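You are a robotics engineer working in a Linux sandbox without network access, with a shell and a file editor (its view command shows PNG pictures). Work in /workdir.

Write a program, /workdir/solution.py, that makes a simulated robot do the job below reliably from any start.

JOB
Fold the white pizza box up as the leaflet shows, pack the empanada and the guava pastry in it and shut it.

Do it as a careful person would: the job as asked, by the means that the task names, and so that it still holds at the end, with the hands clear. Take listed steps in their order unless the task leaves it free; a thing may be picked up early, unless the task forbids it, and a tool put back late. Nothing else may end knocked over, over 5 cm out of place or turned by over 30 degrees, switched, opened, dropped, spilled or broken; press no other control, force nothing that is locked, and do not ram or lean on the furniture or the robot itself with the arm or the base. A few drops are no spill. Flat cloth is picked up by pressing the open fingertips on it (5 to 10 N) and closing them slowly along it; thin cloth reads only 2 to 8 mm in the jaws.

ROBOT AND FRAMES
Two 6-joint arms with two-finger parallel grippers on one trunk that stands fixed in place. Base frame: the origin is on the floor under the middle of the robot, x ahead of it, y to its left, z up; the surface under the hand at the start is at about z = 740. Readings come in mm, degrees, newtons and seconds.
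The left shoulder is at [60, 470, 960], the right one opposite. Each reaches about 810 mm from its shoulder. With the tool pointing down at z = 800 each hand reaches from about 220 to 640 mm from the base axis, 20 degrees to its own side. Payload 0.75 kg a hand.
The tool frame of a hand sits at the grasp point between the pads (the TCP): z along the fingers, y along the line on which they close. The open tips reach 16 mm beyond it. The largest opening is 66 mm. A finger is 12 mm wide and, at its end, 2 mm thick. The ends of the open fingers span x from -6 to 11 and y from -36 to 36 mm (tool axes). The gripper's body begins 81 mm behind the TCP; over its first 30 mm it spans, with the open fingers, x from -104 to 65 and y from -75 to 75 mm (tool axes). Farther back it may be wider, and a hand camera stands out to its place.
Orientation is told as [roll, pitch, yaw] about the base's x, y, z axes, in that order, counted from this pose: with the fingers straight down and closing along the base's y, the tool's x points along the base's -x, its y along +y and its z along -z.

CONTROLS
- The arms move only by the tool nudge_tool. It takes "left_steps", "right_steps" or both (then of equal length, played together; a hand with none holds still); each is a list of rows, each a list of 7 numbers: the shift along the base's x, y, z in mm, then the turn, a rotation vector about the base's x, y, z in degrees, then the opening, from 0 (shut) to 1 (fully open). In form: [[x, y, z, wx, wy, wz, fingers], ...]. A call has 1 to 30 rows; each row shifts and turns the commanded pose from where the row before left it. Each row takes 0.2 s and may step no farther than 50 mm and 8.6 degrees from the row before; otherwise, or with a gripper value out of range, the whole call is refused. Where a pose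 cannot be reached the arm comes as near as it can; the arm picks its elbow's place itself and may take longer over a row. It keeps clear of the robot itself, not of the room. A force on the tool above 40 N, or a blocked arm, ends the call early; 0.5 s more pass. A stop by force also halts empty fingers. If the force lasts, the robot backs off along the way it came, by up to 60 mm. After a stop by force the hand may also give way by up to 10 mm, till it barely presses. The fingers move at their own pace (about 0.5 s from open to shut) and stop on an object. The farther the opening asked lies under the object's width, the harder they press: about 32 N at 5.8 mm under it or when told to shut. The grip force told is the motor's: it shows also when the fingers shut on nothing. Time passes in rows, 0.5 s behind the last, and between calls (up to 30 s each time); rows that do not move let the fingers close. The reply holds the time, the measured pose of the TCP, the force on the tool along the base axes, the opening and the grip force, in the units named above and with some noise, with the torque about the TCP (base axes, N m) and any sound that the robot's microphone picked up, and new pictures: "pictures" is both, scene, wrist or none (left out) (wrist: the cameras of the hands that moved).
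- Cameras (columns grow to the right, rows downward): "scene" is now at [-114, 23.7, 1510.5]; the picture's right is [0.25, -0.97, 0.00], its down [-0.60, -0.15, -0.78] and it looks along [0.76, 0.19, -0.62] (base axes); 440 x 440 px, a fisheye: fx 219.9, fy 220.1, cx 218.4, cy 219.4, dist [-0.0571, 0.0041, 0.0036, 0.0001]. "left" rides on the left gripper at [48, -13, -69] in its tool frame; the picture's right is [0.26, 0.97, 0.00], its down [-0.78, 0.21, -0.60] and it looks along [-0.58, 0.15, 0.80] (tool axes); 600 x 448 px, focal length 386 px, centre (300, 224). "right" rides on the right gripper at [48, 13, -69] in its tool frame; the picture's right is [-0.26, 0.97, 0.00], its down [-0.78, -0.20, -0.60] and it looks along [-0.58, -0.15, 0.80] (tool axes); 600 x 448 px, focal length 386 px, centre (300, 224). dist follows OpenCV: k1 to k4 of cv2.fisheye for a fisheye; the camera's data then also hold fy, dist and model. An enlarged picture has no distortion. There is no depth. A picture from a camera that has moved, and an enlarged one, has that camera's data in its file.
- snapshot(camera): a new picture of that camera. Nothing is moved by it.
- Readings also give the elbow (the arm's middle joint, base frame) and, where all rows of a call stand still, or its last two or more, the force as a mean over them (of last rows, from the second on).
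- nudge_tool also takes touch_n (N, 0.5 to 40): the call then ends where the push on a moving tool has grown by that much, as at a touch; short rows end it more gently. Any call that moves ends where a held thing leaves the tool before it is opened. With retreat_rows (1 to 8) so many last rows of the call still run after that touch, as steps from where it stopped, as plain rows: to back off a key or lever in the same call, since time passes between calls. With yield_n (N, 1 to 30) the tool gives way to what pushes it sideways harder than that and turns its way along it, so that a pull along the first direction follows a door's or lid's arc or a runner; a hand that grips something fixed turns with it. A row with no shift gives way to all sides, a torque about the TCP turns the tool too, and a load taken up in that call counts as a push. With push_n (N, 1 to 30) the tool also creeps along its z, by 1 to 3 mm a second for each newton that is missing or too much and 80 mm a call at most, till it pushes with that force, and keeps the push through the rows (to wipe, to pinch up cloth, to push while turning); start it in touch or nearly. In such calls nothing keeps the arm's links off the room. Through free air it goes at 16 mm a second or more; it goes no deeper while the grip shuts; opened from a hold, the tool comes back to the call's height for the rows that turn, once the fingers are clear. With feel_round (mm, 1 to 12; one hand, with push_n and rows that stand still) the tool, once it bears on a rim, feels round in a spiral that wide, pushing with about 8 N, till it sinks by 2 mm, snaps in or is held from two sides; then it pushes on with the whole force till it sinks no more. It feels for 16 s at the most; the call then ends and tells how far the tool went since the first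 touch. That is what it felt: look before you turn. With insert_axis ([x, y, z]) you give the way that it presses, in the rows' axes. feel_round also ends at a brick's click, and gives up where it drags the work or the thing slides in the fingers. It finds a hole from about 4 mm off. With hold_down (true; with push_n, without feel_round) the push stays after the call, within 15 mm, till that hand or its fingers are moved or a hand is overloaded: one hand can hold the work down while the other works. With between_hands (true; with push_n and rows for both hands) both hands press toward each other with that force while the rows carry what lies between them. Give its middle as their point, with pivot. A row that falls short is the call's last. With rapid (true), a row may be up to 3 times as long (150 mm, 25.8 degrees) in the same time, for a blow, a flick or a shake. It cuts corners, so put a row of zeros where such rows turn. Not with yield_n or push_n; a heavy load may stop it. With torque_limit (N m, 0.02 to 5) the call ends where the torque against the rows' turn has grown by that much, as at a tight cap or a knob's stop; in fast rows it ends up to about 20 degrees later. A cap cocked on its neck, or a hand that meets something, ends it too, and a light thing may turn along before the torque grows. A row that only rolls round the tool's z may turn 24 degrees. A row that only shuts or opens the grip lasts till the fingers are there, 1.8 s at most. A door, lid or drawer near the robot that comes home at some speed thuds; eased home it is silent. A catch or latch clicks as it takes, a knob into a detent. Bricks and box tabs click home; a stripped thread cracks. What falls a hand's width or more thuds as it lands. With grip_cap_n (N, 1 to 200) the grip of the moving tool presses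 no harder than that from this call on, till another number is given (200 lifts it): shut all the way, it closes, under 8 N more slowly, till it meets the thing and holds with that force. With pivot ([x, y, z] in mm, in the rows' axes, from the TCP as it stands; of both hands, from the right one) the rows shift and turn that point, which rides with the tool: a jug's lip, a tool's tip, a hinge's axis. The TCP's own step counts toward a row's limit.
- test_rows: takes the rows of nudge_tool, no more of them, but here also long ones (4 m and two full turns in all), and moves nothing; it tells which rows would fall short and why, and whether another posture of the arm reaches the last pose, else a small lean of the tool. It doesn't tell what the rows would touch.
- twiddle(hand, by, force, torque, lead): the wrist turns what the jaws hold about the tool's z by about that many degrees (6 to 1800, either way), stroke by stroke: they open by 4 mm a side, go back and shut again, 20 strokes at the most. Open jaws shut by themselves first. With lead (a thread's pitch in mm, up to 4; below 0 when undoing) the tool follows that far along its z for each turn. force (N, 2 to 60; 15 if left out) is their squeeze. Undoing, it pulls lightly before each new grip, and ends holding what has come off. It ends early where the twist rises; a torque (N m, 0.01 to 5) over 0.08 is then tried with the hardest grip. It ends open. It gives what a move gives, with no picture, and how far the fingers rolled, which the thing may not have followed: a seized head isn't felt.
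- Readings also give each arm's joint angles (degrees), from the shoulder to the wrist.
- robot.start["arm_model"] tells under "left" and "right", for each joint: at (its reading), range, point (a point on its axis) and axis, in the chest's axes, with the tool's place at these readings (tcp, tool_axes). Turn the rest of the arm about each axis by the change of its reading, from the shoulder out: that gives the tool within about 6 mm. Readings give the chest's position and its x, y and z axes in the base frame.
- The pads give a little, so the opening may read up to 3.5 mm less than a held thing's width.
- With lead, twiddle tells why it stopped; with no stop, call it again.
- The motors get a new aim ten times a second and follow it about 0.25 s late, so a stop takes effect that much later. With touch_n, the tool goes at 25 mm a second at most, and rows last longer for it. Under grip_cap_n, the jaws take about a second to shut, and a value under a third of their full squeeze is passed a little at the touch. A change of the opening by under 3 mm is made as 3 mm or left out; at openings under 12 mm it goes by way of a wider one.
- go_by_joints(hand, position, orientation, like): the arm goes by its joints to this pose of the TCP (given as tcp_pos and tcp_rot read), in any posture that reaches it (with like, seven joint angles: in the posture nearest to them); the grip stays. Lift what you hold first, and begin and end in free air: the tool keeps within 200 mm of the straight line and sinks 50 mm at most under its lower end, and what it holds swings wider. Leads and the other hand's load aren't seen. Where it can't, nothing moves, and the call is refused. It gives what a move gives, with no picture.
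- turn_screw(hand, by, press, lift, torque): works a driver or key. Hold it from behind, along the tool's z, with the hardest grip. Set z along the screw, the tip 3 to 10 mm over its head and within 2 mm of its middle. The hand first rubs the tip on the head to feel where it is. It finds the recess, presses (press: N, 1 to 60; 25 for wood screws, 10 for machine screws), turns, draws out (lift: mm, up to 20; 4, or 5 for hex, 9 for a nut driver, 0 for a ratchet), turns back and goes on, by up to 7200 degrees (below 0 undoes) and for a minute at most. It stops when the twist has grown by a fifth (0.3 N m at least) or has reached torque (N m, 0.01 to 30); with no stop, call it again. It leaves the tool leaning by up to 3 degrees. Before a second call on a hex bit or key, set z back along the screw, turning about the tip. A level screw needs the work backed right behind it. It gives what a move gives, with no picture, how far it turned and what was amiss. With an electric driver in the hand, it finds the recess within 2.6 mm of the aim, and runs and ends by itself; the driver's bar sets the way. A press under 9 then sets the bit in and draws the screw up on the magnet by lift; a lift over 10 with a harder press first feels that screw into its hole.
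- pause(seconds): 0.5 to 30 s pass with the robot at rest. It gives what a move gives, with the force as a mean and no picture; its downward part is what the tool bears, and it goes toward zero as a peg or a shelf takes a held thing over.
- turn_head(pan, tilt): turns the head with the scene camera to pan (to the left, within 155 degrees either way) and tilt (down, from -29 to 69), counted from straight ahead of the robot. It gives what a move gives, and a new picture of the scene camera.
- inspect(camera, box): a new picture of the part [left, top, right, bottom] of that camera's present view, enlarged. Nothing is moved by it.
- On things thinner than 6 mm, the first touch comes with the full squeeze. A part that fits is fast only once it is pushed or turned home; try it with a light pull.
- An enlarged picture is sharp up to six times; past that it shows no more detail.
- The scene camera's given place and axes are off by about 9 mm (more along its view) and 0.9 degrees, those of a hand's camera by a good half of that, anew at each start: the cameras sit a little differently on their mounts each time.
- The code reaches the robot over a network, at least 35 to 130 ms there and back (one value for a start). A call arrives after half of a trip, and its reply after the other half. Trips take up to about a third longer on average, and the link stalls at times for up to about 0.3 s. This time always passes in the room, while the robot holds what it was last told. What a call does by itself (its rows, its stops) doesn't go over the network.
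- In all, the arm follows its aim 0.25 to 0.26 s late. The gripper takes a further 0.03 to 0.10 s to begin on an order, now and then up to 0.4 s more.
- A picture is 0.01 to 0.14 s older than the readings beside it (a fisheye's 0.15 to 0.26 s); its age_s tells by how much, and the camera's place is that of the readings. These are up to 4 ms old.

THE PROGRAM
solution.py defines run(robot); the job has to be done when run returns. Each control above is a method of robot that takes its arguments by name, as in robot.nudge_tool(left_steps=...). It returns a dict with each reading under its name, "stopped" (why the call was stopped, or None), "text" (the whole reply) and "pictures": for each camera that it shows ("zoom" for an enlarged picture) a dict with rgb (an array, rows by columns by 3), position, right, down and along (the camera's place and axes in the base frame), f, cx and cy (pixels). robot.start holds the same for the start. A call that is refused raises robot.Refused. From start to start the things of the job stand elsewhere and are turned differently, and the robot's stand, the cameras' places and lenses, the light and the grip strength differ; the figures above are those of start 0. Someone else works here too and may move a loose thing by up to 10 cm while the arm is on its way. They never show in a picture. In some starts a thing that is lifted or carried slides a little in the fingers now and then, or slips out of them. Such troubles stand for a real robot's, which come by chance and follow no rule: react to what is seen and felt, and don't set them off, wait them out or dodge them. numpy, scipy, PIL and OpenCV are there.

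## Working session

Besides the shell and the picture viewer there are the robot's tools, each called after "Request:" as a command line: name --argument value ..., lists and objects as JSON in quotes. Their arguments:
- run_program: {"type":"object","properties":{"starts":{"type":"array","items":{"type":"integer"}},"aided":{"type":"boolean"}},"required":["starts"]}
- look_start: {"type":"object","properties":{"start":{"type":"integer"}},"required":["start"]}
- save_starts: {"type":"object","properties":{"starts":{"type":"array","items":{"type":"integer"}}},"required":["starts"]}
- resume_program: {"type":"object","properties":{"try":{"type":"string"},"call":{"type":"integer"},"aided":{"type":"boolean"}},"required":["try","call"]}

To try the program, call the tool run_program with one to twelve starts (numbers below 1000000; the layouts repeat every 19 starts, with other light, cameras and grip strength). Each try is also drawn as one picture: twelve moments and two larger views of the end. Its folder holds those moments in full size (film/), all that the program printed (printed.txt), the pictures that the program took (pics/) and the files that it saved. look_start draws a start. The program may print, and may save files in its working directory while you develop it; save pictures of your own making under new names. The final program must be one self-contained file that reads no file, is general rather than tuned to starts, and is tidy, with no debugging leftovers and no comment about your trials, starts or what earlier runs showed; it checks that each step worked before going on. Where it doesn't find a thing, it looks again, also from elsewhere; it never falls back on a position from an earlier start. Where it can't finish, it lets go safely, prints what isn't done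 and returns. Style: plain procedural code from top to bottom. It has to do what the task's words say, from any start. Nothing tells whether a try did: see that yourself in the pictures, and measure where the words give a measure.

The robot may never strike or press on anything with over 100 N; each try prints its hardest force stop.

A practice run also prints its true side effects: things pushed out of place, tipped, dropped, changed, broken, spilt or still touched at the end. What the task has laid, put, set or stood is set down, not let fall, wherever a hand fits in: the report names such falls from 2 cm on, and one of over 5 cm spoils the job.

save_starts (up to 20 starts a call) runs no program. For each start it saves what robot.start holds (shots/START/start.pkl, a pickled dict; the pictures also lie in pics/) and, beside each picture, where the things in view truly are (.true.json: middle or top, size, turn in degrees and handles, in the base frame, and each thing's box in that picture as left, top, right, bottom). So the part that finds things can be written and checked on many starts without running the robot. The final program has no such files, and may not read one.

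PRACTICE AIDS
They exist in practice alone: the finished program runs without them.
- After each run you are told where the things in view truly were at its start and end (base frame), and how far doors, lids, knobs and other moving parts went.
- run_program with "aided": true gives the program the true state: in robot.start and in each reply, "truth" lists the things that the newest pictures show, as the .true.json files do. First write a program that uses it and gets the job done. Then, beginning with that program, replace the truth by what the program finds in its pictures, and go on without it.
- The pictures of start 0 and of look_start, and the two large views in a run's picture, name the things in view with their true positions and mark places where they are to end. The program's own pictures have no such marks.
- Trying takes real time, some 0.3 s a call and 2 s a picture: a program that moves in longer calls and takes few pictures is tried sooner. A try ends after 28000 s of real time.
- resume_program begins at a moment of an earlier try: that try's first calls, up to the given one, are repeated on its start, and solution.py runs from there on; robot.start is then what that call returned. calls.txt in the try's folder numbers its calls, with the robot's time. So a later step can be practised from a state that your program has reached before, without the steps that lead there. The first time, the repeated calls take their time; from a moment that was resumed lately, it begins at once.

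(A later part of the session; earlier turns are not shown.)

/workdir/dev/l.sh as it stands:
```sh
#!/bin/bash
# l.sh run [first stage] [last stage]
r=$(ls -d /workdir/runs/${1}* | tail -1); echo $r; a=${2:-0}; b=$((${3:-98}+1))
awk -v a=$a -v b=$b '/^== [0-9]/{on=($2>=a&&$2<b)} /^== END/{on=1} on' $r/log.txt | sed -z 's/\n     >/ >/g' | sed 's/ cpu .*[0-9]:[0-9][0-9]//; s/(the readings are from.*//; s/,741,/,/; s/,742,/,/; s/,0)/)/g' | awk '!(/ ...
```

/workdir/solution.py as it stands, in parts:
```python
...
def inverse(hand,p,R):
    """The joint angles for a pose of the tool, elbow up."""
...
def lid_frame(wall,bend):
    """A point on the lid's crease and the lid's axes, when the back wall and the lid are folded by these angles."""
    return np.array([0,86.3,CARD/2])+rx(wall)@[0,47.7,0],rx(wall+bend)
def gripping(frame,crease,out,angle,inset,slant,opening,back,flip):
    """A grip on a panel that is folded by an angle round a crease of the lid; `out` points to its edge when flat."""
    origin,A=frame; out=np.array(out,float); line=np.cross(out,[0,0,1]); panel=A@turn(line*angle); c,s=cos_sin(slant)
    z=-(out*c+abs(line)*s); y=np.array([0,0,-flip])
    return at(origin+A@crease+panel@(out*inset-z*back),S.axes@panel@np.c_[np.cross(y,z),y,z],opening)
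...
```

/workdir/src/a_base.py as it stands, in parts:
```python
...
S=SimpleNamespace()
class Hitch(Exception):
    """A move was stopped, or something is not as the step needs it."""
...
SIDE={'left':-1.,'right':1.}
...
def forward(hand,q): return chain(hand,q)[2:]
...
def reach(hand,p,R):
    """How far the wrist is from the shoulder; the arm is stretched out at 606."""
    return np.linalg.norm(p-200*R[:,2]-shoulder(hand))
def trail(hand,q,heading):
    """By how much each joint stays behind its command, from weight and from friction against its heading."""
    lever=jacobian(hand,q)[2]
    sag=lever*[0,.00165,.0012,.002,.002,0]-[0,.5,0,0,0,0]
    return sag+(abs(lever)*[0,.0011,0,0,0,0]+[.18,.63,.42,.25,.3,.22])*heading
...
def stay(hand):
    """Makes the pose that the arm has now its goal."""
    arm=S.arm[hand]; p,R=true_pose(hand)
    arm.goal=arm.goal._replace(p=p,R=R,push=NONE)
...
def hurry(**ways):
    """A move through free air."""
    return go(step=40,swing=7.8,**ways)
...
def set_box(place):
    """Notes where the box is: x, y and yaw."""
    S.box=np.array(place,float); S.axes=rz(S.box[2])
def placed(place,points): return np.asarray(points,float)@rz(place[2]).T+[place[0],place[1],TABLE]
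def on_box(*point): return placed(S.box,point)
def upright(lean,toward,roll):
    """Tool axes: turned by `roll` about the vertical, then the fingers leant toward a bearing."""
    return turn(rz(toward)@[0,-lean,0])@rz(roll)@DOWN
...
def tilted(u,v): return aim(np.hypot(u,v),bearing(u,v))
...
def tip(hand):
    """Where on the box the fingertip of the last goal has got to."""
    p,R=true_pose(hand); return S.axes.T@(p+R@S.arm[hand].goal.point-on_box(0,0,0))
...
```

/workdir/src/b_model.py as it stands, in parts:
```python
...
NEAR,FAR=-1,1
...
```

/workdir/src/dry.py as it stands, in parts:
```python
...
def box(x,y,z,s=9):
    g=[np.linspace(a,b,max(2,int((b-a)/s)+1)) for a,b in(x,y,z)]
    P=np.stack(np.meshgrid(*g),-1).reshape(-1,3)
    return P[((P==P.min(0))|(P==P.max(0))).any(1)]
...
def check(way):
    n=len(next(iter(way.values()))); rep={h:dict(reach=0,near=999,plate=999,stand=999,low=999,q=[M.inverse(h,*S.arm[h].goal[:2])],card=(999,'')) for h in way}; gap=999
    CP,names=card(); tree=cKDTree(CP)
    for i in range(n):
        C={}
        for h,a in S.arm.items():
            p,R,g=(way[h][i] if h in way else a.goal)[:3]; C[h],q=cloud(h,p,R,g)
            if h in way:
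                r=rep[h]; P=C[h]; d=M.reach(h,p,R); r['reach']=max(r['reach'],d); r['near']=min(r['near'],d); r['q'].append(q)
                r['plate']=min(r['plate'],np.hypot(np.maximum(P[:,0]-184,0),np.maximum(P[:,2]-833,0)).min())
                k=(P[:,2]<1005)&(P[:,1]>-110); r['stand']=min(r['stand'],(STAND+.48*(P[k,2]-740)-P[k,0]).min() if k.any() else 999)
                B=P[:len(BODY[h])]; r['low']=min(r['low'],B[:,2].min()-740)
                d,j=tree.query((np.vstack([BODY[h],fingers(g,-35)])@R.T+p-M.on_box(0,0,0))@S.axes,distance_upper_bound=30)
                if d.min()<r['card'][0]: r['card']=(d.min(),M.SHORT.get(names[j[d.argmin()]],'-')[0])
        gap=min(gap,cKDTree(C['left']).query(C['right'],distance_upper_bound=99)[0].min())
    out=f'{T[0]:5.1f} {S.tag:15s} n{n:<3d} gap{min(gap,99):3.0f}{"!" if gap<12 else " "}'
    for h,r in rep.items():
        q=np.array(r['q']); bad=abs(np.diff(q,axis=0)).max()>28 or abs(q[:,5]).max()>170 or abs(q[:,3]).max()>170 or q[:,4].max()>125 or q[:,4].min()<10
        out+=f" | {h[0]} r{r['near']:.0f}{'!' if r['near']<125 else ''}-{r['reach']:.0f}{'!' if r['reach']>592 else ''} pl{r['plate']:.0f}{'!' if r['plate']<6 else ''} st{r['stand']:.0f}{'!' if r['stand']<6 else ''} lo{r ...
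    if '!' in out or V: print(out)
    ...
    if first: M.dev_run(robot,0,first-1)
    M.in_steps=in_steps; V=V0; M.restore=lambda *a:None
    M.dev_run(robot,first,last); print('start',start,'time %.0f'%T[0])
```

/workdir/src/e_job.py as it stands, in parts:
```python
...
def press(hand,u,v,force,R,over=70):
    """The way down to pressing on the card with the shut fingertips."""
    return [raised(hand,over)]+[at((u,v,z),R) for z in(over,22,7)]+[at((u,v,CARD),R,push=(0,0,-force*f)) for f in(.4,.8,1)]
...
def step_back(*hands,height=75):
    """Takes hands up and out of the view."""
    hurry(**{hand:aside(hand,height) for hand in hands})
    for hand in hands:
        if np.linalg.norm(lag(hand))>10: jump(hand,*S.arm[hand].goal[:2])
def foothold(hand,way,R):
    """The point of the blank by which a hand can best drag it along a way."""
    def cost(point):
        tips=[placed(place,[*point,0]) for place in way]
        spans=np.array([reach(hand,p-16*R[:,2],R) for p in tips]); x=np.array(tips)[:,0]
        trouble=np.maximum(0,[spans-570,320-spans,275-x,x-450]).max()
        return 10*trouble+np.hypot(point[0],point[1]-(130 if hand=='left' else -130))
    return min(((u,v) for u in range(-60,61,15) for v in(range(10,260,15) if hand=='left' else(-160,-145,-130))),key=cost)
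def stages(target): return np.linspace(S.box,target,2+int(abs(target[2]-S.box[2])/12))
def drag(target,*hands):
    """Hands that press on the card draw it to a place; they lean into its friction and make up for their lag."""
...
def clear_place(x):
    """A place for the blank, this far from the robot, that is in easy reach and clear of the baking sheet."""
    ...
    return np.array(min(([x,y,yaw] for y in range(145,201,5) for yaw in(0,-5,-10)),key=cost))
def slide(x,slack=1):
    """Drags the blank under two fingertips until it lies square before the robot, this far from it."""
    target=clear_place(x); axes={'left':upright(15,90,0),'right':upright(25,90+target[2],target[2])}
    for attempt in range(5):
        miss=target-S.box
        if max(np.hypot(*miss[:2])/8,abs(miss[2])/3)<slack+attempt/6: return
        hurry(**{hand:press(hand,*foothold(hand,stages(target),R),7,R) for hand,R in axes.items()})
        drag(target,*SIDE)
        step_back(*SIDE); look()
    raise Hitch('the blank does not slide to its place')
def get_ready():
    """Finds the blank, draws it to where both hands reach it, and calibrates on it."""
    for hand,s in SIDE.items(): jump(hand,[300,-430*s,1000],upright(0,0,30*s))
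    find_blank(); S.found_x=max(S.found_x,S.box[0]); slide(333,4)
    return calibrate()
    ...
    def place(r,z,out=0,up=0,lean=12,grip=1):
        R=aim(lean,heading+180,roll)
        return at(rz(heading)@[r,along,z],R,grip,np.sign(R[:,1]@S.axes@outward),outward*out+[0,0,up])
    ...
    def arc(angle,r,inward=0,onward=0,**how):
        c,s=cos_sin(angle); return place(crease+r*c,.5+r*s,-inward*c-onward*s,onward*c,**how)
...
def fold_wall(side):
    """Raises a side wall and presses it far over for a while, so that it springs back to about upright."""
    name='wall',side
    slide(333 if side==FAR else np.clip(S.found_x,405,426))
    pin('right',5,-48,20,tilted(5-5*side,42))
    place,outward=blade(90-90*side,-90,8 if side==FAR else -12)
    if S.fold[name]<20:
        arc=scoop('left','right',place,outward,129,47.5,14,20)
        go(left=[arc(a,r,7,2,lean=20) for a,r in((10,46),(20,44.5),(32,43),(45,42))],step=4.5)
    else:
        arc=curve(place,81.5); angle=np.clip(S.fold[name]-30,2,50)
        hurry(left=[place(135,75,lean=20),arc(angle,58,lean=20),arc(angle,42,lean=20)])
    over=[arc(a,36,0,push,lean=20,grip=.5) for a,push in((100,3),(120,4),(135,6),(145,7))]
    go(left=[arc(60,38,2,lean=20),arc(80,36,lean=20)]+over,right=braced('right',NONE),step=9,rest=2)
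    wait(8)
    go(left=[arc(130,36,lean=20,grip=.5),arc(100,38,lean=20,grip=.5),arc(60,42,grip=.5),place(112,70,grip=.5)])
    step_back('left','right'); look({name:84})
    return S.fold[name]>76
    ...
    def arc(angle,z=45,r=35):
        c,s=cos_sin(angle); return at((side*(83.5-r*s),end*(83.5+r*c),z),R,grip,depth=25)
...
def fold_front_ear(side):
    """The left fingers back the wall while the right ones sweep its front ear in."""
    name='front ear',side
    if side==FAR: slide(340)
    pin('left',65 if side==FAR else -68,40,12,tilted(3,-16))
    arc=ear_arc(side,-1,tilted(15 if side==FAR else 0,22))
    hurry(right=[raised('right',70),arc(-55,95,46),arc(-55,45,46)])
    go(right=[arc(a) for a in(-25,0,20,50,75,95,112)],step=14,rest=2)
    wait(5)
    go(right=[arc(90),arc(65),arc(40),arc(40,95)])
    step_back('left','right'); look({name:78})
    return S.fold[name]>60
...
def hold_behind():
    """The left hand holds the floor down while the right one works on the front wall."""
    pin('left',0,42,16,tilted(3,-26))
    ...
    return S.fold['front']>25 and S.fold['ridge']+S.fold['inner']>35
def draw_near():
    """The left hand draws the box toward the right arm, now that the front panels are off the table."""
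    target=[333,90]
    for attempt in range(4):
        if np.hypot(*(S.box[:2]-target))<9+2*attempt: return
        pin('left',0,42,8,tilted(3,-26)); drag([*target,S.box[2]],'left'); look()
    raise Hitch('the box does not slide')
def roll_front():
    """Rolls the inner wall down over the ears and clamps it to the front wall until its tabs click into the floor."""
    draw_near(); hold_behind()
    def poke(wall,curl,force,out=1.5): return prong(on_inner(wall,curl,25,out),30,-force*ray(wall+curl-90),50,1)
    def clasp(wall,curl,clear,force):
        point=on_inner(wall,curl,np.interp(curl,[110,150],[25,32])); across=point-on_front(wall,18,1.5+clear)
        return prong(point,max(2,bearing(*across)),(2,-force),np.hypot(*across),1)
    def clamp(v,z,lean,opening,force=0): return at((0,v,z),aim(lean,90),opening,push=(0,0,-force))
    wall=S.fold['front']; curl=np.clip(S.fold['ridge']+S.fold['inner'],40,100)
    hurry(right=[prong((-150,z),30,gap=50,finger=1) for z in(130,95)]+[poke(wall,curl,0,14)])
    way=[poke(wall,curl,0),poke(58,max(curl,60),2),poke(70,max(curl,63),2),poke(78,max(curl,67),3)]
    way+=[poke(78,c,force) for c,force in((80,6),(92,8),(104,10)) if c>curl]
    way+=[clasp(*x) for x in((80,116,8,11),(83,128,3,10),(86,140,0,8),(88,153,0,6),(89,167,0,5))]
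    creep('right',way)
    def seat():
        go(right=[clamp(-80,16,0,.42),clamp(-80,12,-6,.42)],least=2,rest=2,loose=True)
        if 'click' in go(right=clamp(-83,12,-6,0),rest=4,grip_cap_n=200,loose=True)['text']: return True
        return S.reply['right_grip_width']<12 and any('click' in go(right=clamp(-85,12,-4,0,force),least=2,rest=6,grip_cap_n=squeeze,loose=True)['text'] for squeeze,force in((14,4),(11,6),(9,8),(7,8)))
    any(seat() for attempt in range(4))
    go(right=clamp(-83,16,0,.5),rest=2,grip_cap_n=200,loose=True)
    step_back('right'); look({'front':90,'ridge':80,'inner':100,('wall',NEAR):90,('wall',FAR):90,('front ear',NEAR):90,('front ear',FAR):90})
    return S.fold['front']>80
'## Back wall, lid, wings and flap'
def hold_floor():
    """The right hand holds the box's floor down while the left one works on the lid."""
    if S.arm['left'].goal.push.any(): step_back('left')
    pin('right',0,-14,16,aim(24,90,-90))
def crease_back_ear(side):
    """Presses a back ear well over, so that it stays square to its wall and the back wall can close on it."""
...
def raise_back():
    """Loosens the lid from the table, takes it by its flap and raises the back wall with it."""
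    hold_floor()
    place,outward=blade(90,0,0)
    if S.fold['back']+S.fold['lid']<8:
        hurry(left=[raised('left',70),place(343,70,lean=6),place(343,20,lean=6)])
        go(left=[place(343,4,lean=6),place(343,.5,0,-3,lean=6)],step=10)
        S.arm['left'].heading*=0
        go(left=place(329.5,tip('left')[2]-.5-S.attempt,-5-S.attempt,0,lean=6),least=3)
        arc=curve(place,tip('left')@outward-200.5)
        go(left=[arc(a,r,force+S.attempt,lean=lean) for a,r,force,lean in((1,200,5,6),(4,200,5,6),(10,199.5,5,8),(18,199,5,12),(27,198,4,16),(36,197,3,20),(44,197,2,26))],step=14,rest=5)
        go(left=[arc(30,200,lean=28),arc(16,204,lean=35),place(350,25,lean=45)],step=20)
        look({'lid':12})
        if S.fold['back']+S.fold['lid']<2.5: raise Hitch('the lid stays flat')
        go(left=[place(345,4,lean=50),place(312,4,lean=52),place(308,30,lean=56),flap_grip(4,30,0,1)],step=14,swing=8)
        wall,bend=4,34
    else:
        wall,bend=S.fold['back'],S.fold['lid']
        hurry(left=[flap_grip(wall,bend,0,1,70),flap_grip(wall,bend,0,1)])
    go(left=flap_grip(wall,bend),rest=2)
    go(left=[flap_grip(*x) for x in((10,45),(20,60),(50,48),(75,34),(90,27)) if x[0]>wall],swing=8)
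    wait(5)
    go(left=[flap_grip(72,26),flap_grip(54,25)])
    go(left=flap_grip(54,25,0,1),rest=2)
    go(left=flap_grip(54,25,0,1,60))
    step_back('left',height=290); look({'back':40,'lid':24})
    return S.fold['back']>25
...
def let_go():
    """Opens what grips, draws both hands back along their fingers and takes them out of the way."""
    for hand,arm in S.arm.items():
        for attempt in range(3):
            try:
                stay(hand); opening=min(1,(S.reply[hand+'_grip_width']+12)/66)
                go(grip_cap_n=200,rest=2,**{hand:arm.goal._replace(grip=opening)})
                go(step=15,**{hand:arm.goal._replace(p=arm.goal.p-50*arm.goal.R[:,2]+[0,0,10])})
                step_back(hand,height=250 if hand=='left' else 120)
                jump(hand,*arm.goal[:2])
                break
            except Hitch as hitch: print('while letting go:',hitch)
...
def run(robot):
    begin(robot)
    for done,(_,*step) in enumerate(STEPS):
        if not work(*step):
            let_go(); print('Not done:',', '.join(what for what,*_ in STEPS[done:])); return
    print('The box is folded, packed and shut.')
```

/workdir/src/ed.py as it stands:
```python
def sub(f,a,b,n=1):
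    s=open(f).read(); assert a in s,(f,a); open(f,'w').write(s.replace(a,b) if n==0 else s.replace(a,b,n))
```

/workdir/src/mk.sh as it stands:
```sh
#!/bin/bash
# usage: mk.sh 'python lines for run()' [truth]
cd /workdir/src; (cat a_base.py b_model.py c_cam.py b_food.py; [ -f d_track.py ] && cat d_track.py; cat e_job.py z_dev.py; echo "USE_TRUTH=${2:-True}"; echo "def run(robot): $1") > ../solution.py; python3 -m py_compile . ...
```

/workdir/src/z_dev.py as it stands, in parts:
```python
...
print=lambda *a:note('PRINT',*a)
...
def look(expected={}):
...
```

```bash
cd /workdir/src; cat > /tmp/e8.py <<'EOF'
from ed import sub
sub('a_base.py',"""            for hand,arm in S.arm.items():
                stay(hand); arm.command=forward(hand,arm.q+trail(hand,arm.q,0))
""","""            for hand,arm in S.arm.items():
                stay(hand)
                if 'now the measured' in reply['text']: arm.command=forward(hand,arm.q+trail(hand,arm.q,0))
""")
sub('e_job.py',"place(343,.5,0,-3,lean=6)]","place(343,.5,0,-5,lean=6)]")
sub('e_job.py',"tip('left')[2]-.5-S.attempt,-5-S.attempt,0","tip('left')[2]-1.5,-6-S.attempt,0")
sub('e_job.py',"arc(a,r,force+S.attempt,lean=lean) for a,r,force,lean in((1,200,5,6),(4,200,5,6),(10,199.5,5,8),(18,199,5,12),(27,198,4,16),(36,197,3,20),(44,197,2,26))","arc(a,r,force+S.attempt,lean=lean) for a,r,force,lean in((1,200,6,6),(4,200,6,6),(10,199.5,6,8),(18,199,6,12),(27,198,5,16),(36,197,4,20),(44,197,3,26))")
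s=open('e_job.py').read()
a=s.index("def foothold("); b=s.index("def stages(")
s=s[:a]+'''def foothold(hand,way):
    """Where and how a hand can best press on the card to drag it along a way; None if it can't."""
    flat,rolled=S.fold['front']<15,S.fold['front']>80; yaw=way[-1][2]
    if hand=='left':
        R=upright(15,90,0) if flat or rolled else tilted(3,-26)
        rows=range(10,260,15) if flat else [42] if not rolled else range(175,260,15) if S.fold['back']+S.fold['lid']<3 else []
    else:
        R=upright(25,90+yaw,yaw-90*rolled); rows=(-160,-145,-130) if flat else (-14,-29) if rolled else []
    def cost(point):
        tips=[placed(place,[*point,0]) for place in way]
        spans=np.array([reach(hand,p-16*R[:,2],R) for p in tips]); x=np.array(tips)[:,0]
        return 10*np.maximum(0,[spans-570,(320 if flat else 270)-spans,275-x,x-450]).max()+np.hypot(point[0],point[1]-rows[-1 if hand=='right' and flat else 0]-120*(hand=='left' and flat))
    points=[(u,v) for u in(range(-60,61,15) if flat else(-15,0,15)) for v in rows]
    best=min(points,key=cost,default=None)
    if best and reach(hand,on_box(*best,0)-16*R[:,2],R)<598: return best,R
'''+s[b:]
a=s.index("def slide("); b=s.index("def get_ready(")
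s=s[:a]+'''def slide(target,slack=1):
    """Drags the box to a place under the fingertips; it takes both hands to turn it."""
    for attempt in range(6):
        feet={hand:foot for hand in SIDE if (foot:=foothold(hand,stages(target)))}
        way=np.array(target if len(feet)==2 else [*target[:2],S.box[2]]); miss=way-S.box
        if max(np.hypot(*miss[:2])/8,abs(miss[2])/3)<slack+attempt/6: return
        if not feet: break
        idle=[hand for hand in SIDE if hand not in feet and S.arm[hand].goal.push.any()]
        if idle: step_back(*idle)
        hurry(**{hand:press(hand,*point,7,R) for hand,(point,R) in feet.items()})
        drag(way,*feet)
        step_back(*feet); look()
    raise Hitch('the box does not slide to its place')
'''+s[b:]
a=s.index("def draw_near("); b=s.index("def roll_front(")
s=s[:a]+s[b:]
open('e_job.py','w').write(s)
sub('e_job.py',"slide(333,4)","slide(clear_place(333),4)")
sub('e_job.py',"slide(333 if side==FAR else np.clip(S.found_x,405,426))","slide(clear_place(333 if side==FAR else np.clip(S.found_x,405,426)))")
sub('e_job.py',"slide(340)","slide(clear_place(340))")
sub('e_job.py',"    draw_near(); hold_behind()","    slide([333,90,0]); hold_behind()")
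sub('e_job.py',"""    if S.arm['left'].goal.push.any(): step_back('left')
""","""    if S.arm['left'].goal.push.any(): step_back('left')
    slide(LID_PLACE,1 if S.fold['back']+S.fold['lid']<3 else 2)
""")
sub('e_job.py',"def hold_floor():","LID_PLACE=[336,112,1]\ndef hold_floor():")
sub('dry.py',"    M.in_steps=in_steps; V=V0;","    if 'BOX' in os.environ: M.LID_PLACE=eval(os.environ['BOX']); M.set_box(M.LID_PLACE)\n    M.in_steps=in_steps; V=V0;")
EOF
PYTHONPATH=. python3 /tmp/e8.py; ./mk.sh "dev_run(robot,None,17,tries=2)"; STAND=520 python3 dry.py 0 10 9 7| grep -v -E '(IW|FLAP|LID|E|S|FW)[0-9]+! q\[[^!]*$' | cut -c1-200
cat > /tmp/scan.py <<'EOF'
import subprocess,re,os
for b in ([336,112,1],[336,112,-3],[336,112,5],[336,112,9],[336,90,1],[336,90,6],[336,130,1],[350,112,1],[350,100,4],[325,112,1]):
    o=subprocess.run('python3 dry.py 11 17 v 9',shell=True,capture_output=True,text=True,env=dict(os.environ,BOX=str(b),STAND='520',QMAX='1')).stdout
    m=re.findall(r'^MAX (\S+) (\S) (.*)$',o,re.M); import numpy as np
    r={}
    for tag,h,v in m:
        v=np.array(v.split(),float)
        for k,(name,x,lim) in enumerate(zip(['reach','-near','q2','|q4|','q5','|q6|','-stand','-plate'],v,[585,-135,64,160,118,158,-20,-15])):
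            if x>lim: r[name+h]=max(r.get(name+h,(-999,'')),(int(x),tag))
    print(b,r)
EOF
python3 - <<'EOF'
from ed import sub
sub('dry.py',"        q=np.array(r['q']); bad=","        if 'QMAX' in os.environ: q=np.array(r['q']); print('MAX',S.tag,h[0],r['reach'],-r['near'],q[:,1].max(),abs(q[:,3]).max(),q[:,4].max(),abs(q[:,5]).max(),-r['stand'],-r['plate'])\n        q=np.array(r['q']); bad=")
EOF
python3 /tmp/scan.py
```

```text
 30.8 scoop:4         n3   gap 11! | l r513-513 pl190 st41 lo82 999 q[ 39 47 76  4 62 -53]
 32.0 scoop:5         n6   gap 10! | l r496-511 pl172 st44 lo81 999 q[ 40 44 81  3 57 -51] | r r511-511 pl92 st106 lo25 999 q[56 53 76 59 26 7]
 33.8 scoop:7         n11  gap 11! | l r485-490 pl163 st63 lo82 999 q[ 41 40 85  2 57 -49]
 42.4 fold_wall:13    n10  gap 12! | l r499-529 pl156 st62 lo92 999 q[ 40 43 80 13 72 -56] | r r511-511 pl92 st106 lo25 999 q[56 53 76 59 26 7]
 89.8 fold_wall:13    n10  gap  9! | l r374-395 pl46 st149 lo92 999 q[ 53 29 110 -30 33 -12] | r r533-533 pl145 st59 lo20 999 q[53 57 68 49 21 12]
start 9 time 319
   place [333 155   0]
   place [333 155   0]
 31.0 scoop:4         n3   gap 11! | l r507-507 pl190 st41 lo82 999 q[ 38 46 78  4 61 -54]
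 32.2 scoop:5         n6   gap 10! | l r490-505 pl172 st44 lo81 999 q[ 39 43 84  3 56 -52] | r r519-519 pl92 st106 lo25 999 q[57 54 73 56 26 11]
 34.0 scoop:7         n11  gap 11! | l r478-483 pl163 st63 lo82 999 q[ 41 39 87  2 56 -50]
 42.6 fold_wall:13    n10  gap 12! | l r493-523 pl156 st62 lo92 999 q[ 39 42 83 13 71 -57] | r r519-519 pl92 st106 lo25 999 q[57 54 73 56 26 11]
   place [405. 200. -10.]
      pin:4 right q2 command 67.7
      scoop:5 right q2 command 67.9
 91.4 fold_wall:13    n10  gap  9! | l r311-340 pl46 st146 lo92 999 q[ 45 22 123 -33 22 -26] | r r567-567 pl127 st84 lo20 999 q[59 64 53 14 21 58]
      fold_wall:13 right q2 command 67.8
116.2 fold_front_e:7  n11  gap 28  | r r548-604! pl29 st133 lo84 LFE23 q[63 74 21 7 65 71]
      fold_front_e:7 right q2 command 73.6
124.4 fold_front_e:9  n5   gap 40  | r r563-592! pl78 st133 lo84 LFE25 q[63 53 54 8 53 69]
   place [340 160   0]
start 7 time 323
[336, 112, 1] {'-standl': (-17, 'fold_wing:7'), 'reachr': (612, 'pack:34'), 'q2r': (78, 'pack:33')}
[336, 112, -3] {'-standl': (0, 'fold_wing:8'), 'reachr': (608, 'pack:34'), 'q2r': (76, 'pack:33')}
[336, 112, 5] {'reachr': (616, 'pack:34'), 'q2r': (78, 'pack:33')}
[336, 112, 9] {'reachr': (621, 'pack:34'), 'q2r': (78, 'pack:33')}
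[336, 90, 1] {'-standl': (-17, 'fold_wing:7'), 'reachr': (593, 'pack:34'), 'q2r': (65, 'pack:33')}
[336, 90, 6] {'reachr': (599, 'pack:34'), 'q2r': (68, 'pack:33')}
[336, 130, 1] {'-standl': (-17, 'fold_wing:7'), 'reachr': (628, 'pack:34'), 'q2r': (78, 'pack:33')}
[350, 112, 1] {'-standl': (-3, 'fold_wing:7'), 'reachr': (619, 'pack:34'), 'q2r': (78, 'pack:33')}
[350, 100, 4] {'-standl': (-18, 'fold_wing:8'), 'reachr': (612, 'pack:34'), 'q2r': (78, 'pack:33')}
[325, 112, 1] {'reachr': (607, 'pack:34'), 'q2r': (74, 'pack:33')}
```

```bash
cd /workdir/src; sed -i 's/^for b in (.*/for b in ([341,85,-7],[330,84,3],[330,84,0],[330,84,6],[325,76,3]):/' /tmp/scan.py; python3 /tmp/scan.py; BOX=[341,85,-7] STAND=520 python3 dry.py 12 14 v 9 | cut -c1-150; W=220 ../dev/l.sh 078 12 13 | grep -E 'fold_wing|text' | cut -c1-220 | tail -9
```

```text
[341, 85, -7] {'reachl': (600, 'fold_wing:7'), 'q5l': (123, 'fold_wing:8'), '-standl': (20, 'fold_wing:8'), '|q6|l': (158, 'fold_wing:9')}
[330, 84, 3] {'reachr': (587, 'pack:34')}
[330, 84, 0] {'-standl': (-19, 'fold_wing:8')}
[330, 84, 6] {'reachr': (590, 'pack:34'), 'q2r': (64, 'pack:33')}
[325, 76, 3] {}
== 12 fold the far wing t=349
349.0 pin:4           n10  gap 99  | r r525-554 pl72 st153 lo54 IW13 q[ 59 51 71 16 36 145]
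351.6 fold_wing:7     n7   gap 99  | l r403-600! pl246 st-21! lo247 999 q[ 12 55 27 31 123 10]! dq29 q5min85
353.6 fold_wing:8     n4   gap 99  | l r547-586 pl281 st-20! lo175 999 q[ 16 43 62 28 100  1]
355.0 fold_wing:9     n1   gap 99  | l r547-547 pl281 st-11! lo175 999 q[ 16 43 62 28 100  1]
356.2 fold_wing:10    n21  gap 99  | l r330-551 pl141 st-4! lo185 FLAP1! q[ 31  2 125  6  23 -135]
368.4 fold_wing:12    n9   gap 99  | l r344-468 pl150 st134 lo202 FLAP1! q[ 34 21 90 -3 69 -66]
370.8 fold_wing:13    n1   gap 99  | l r468-468 pl232 st134 lo236 FLAP25 q[ 34 21 90 -3 69 -66]
371.8 fold_wing:14    n4   gap 99  | l r476-504 pl247 st161 lo258 999 q[ 35 17 79 -3 84 -66]
373.2 fold_wing:15    n8   gap 99  | l r401-526 pl250 st999 lo347 999 q[ 6 -15 108 -2 84 -94]
== 13 fold the near wing t=375
375.4 fold_wing:7     n13  gap 99  | l r200-401 pl118 st343 lo252 999 q[ 36 -50 153  11  43 -150]
378.6 fold_wing:8     n4   gap 99  | l r182-192 pl76 st314 lo180 999 q[ 41 -25 156  20  14 -158]
380.0 fold_wing:9     n1   gap 99  | l r182-182 pl85 st324 lo180 999 q[ 41 -25 156  20  14 -158]
381.2 fold_wing:10    n21  gap 99  | l r194-401 pl87 st171 lo187 FLAP1! q[ 26 13 109 23 78 -16]! dq29 q5min14
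393.4 fold_wing:12    n9   gap 99  | l r356-401 pl118 st185 lo204 FLAP1! q[ 44  0 119  1 62 -50]
395.8 fold_wing:13    n1   gap 99  | l r356-356 pl111 st277 lo236 FLAP29 q[ 44  0 119  1 62 -50]
396.8 fold_wing:14    n4   gap 99  | l r367-405 pl126 st310 lo258 999 q[ 44 -6 107  1 80 -50]
398.2 fold_wing:15    n7   gap 99  | l r400-432 pl199 st999 lo347 999 q[ 6 -15 108  0 88 -87]
== 14 fold the flap t=400
400.2 fold_flap:5     n13  gap 99  | l r396-414 pl227 st248 lo299 999 q[ 12 -3 110 27 73 -3]
403.4 fold_flap:6     n3   gap 99  | l r372-387 pl198 st225 lo245 999 q[ 16  1 116 29 62 -4]
404.6 fold_flap:7     n1   gap 99  | l r372-372 pl201 st228 lo245 FLAP27 q[ 16  1 116 29 62 -4]
405.8 fold_flap:8     n10  gap 99  | l r370-392 pl119 st94 lo54 LID0! q[ 40 34 111 -38 68 58]
413.8 fold_flap:11    n6   gap 99  | l r362-383 pl122 st102 lo76 LID0! q[ 29 11 116 -15 59 30]
415.6 fold_flap:12    n1   gap 99  | l r369-369 pl153 st146 lo184 FLAP0! q[ 29 11 116 -15 59 30]
416.6 fold_flap:13    n3   gap 99  | l r378-400 pl167 st157 lo206 FLAP0! q[ 31  5 109 -13 72 29]
417.8 fold_flap:14    n5   gap 99  | l r343-409 pl188 st241 lo272 999 q[ 6 -11 122 -15 69  4]
419.4 fold_flap:14    n15  gap 99  | r r325-527 pl77 st170 lo90 999 q[ 20 -6 127  0 59 20]
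start 9 time 423
225 fold_wing:10 l 59,186,148 e 4,5,3 F 13,-1,0 w4/27 > BW=48 LID=5 FLAP=-20 RW=147
227 fold_wing:12 l 75,167,153 e -1,0,0 F -11,3,-0 w2/27 > BW=37 LID=24 FLAP=-5 RW=93
228 fold_wing:13 l 75,167,153 e -1,0,0 F -10,3,-1 w17/0 > LID=18 RW=88
229 fold_wing:14 l 75,171,243 e 2,1,0 F 0,-1,-5 w17/0
   text: left hand out of reach, approached as far as the arm can: row 12 (row 12: joint 6 at its end (1 is at the shoulder); short by 9.0 mm and 7.0 degrees)
232 fold_wing:7 l -123,263,216 e 0,0,0 F 6,-0,4 w66/0
HITCH fold the near wing fold_wing:7 a pose was out of reach
   text: left hand out of reach, approached as far as the arm can: row 4 (row 4: joint 6 at its end (1 is at the shoulder); short by 28.0 mm and 8.0 degrees)
HITCH fold the near wing fold_wing:7 a pose was out of reach
```

```bash
cd /workdir/src; cat > /tmp/wing.py <<'EOF'
import sys,numpy as np,importlib.util,itertools
spec=importlib.util.spec_from_file_location('sol','/workdir/solution.py'); M=importlib.util.module_from_spec(spec); spec.loader.exec_module(M)
def scan(side,slant,place,along=128):
    out=[]
    for dx,dy,dyaw,(wall,bend) in itertools.product((-8,8),(-8,8),(-3,3),((33,15),(40,24),(44,30))):
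        M.set_box(np.add(place,[dx,dy,dyaw])); fr=M.lid_frame(wall,bend)
        g=lambda a,o,b=0:M.gripping(fr,[77.5*side,along,0],[side,0,0],a,24,slant,o,b,side)
        G=[g(0,1,70),g(0,1,35)]+[g(a,0) for a in np.linspace(0,160,17)]+[g(94,0,70)]
        q=np.array([M.inverse('left',x.p,x.R) for x in G]); r=[M.reach('left',x.p,x.R) for x in G]
        out.append([-q[:,4].min(),q[:,4].max(),abs(q[:,5]).max(),abs(q[:,3]).max(),-min(r),max(r),q[:,2].max(),max((x.p-200*x.R[:,2])[0]-.48*((x.p-200*x.R[:,2])[2]-740) for x in G)])
    return np.abs(np.max(out,0)).round().astype(int)
print('q5min q5max q6 q4 rmin rmax q3 wrist-stand')
for place in([328,80,3],[336,84,3],[340,84,0]):
  for side,slants in((-1,(55,64,72,80)),(1,(62,72,80))):
    for s in slants: print(place,side,s,scan(side,s,place))
EOF
python3 /tmp/wing.py
```

```text
q5min q5max q6 q4 rmin rmax q3 wrist-stand
[328, 80, 3] -1 55 [  5  96  87 172  65 474 179 262]
[328, 80, 3] -1 64 [  4  87 178 160  83 444 176 232]
[328, 80, 3] -1 72 [  1  79 179 148  93 416 174 205]
[328, 80, 3] -1 80 [ 19  71 180  88 111 388 170 178]
[328, 80, 3] 1 62 [  8 110 168  93 215 572 150 426]
[328, 80, 3] 1 72 [ 23  96 176  72 236 536 145 376]
[328, 80, 3] 1 80 [ 35  85 179  66 257 506 141 344]
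[336, 84, 3] -1 55 [  3  96 143 175  65 474 179 270]
[336, 84, 3] -1 64 [  4  87 180 173  82 445 176 240]
[336, 84, 3] -1 72 [  4  79 180 129  95 417 173 213]
[336, 84, 3] -1 80 [ 21  71 179  86 115 390 169 186]
[336, 84, 3] 1 62 [ 10 112 169  90 221 578 149 434]
[336, 84, 3] 1 72 [ 25  97 176  71 242 542 144 384]
[336, 84, 3] 1 80 [ 36  86 179  65 263 511 140 352]
[340, 84, 0] -1 55 [  2  96 167 180  69 474 178 289]
[340, 84, 0] -1 64 [  3  87 178 175  84 446 175 260]
[340, 84, 0] -1 72 [ 13  79 180 104 106 420 171 234]
[340, 84, 0] -1 80 [ 27  72 180  81 131 395 166 208]
[340, 84, 0] 1 62 [ 13 119 173  84 237 596 145 458]
[340, 84, 0] 1 72 [ 28 101 178  68 261 559 140 406]
[340, 84, 0] 1 80 [ 38  89 179  63 284 528 135 374]
```

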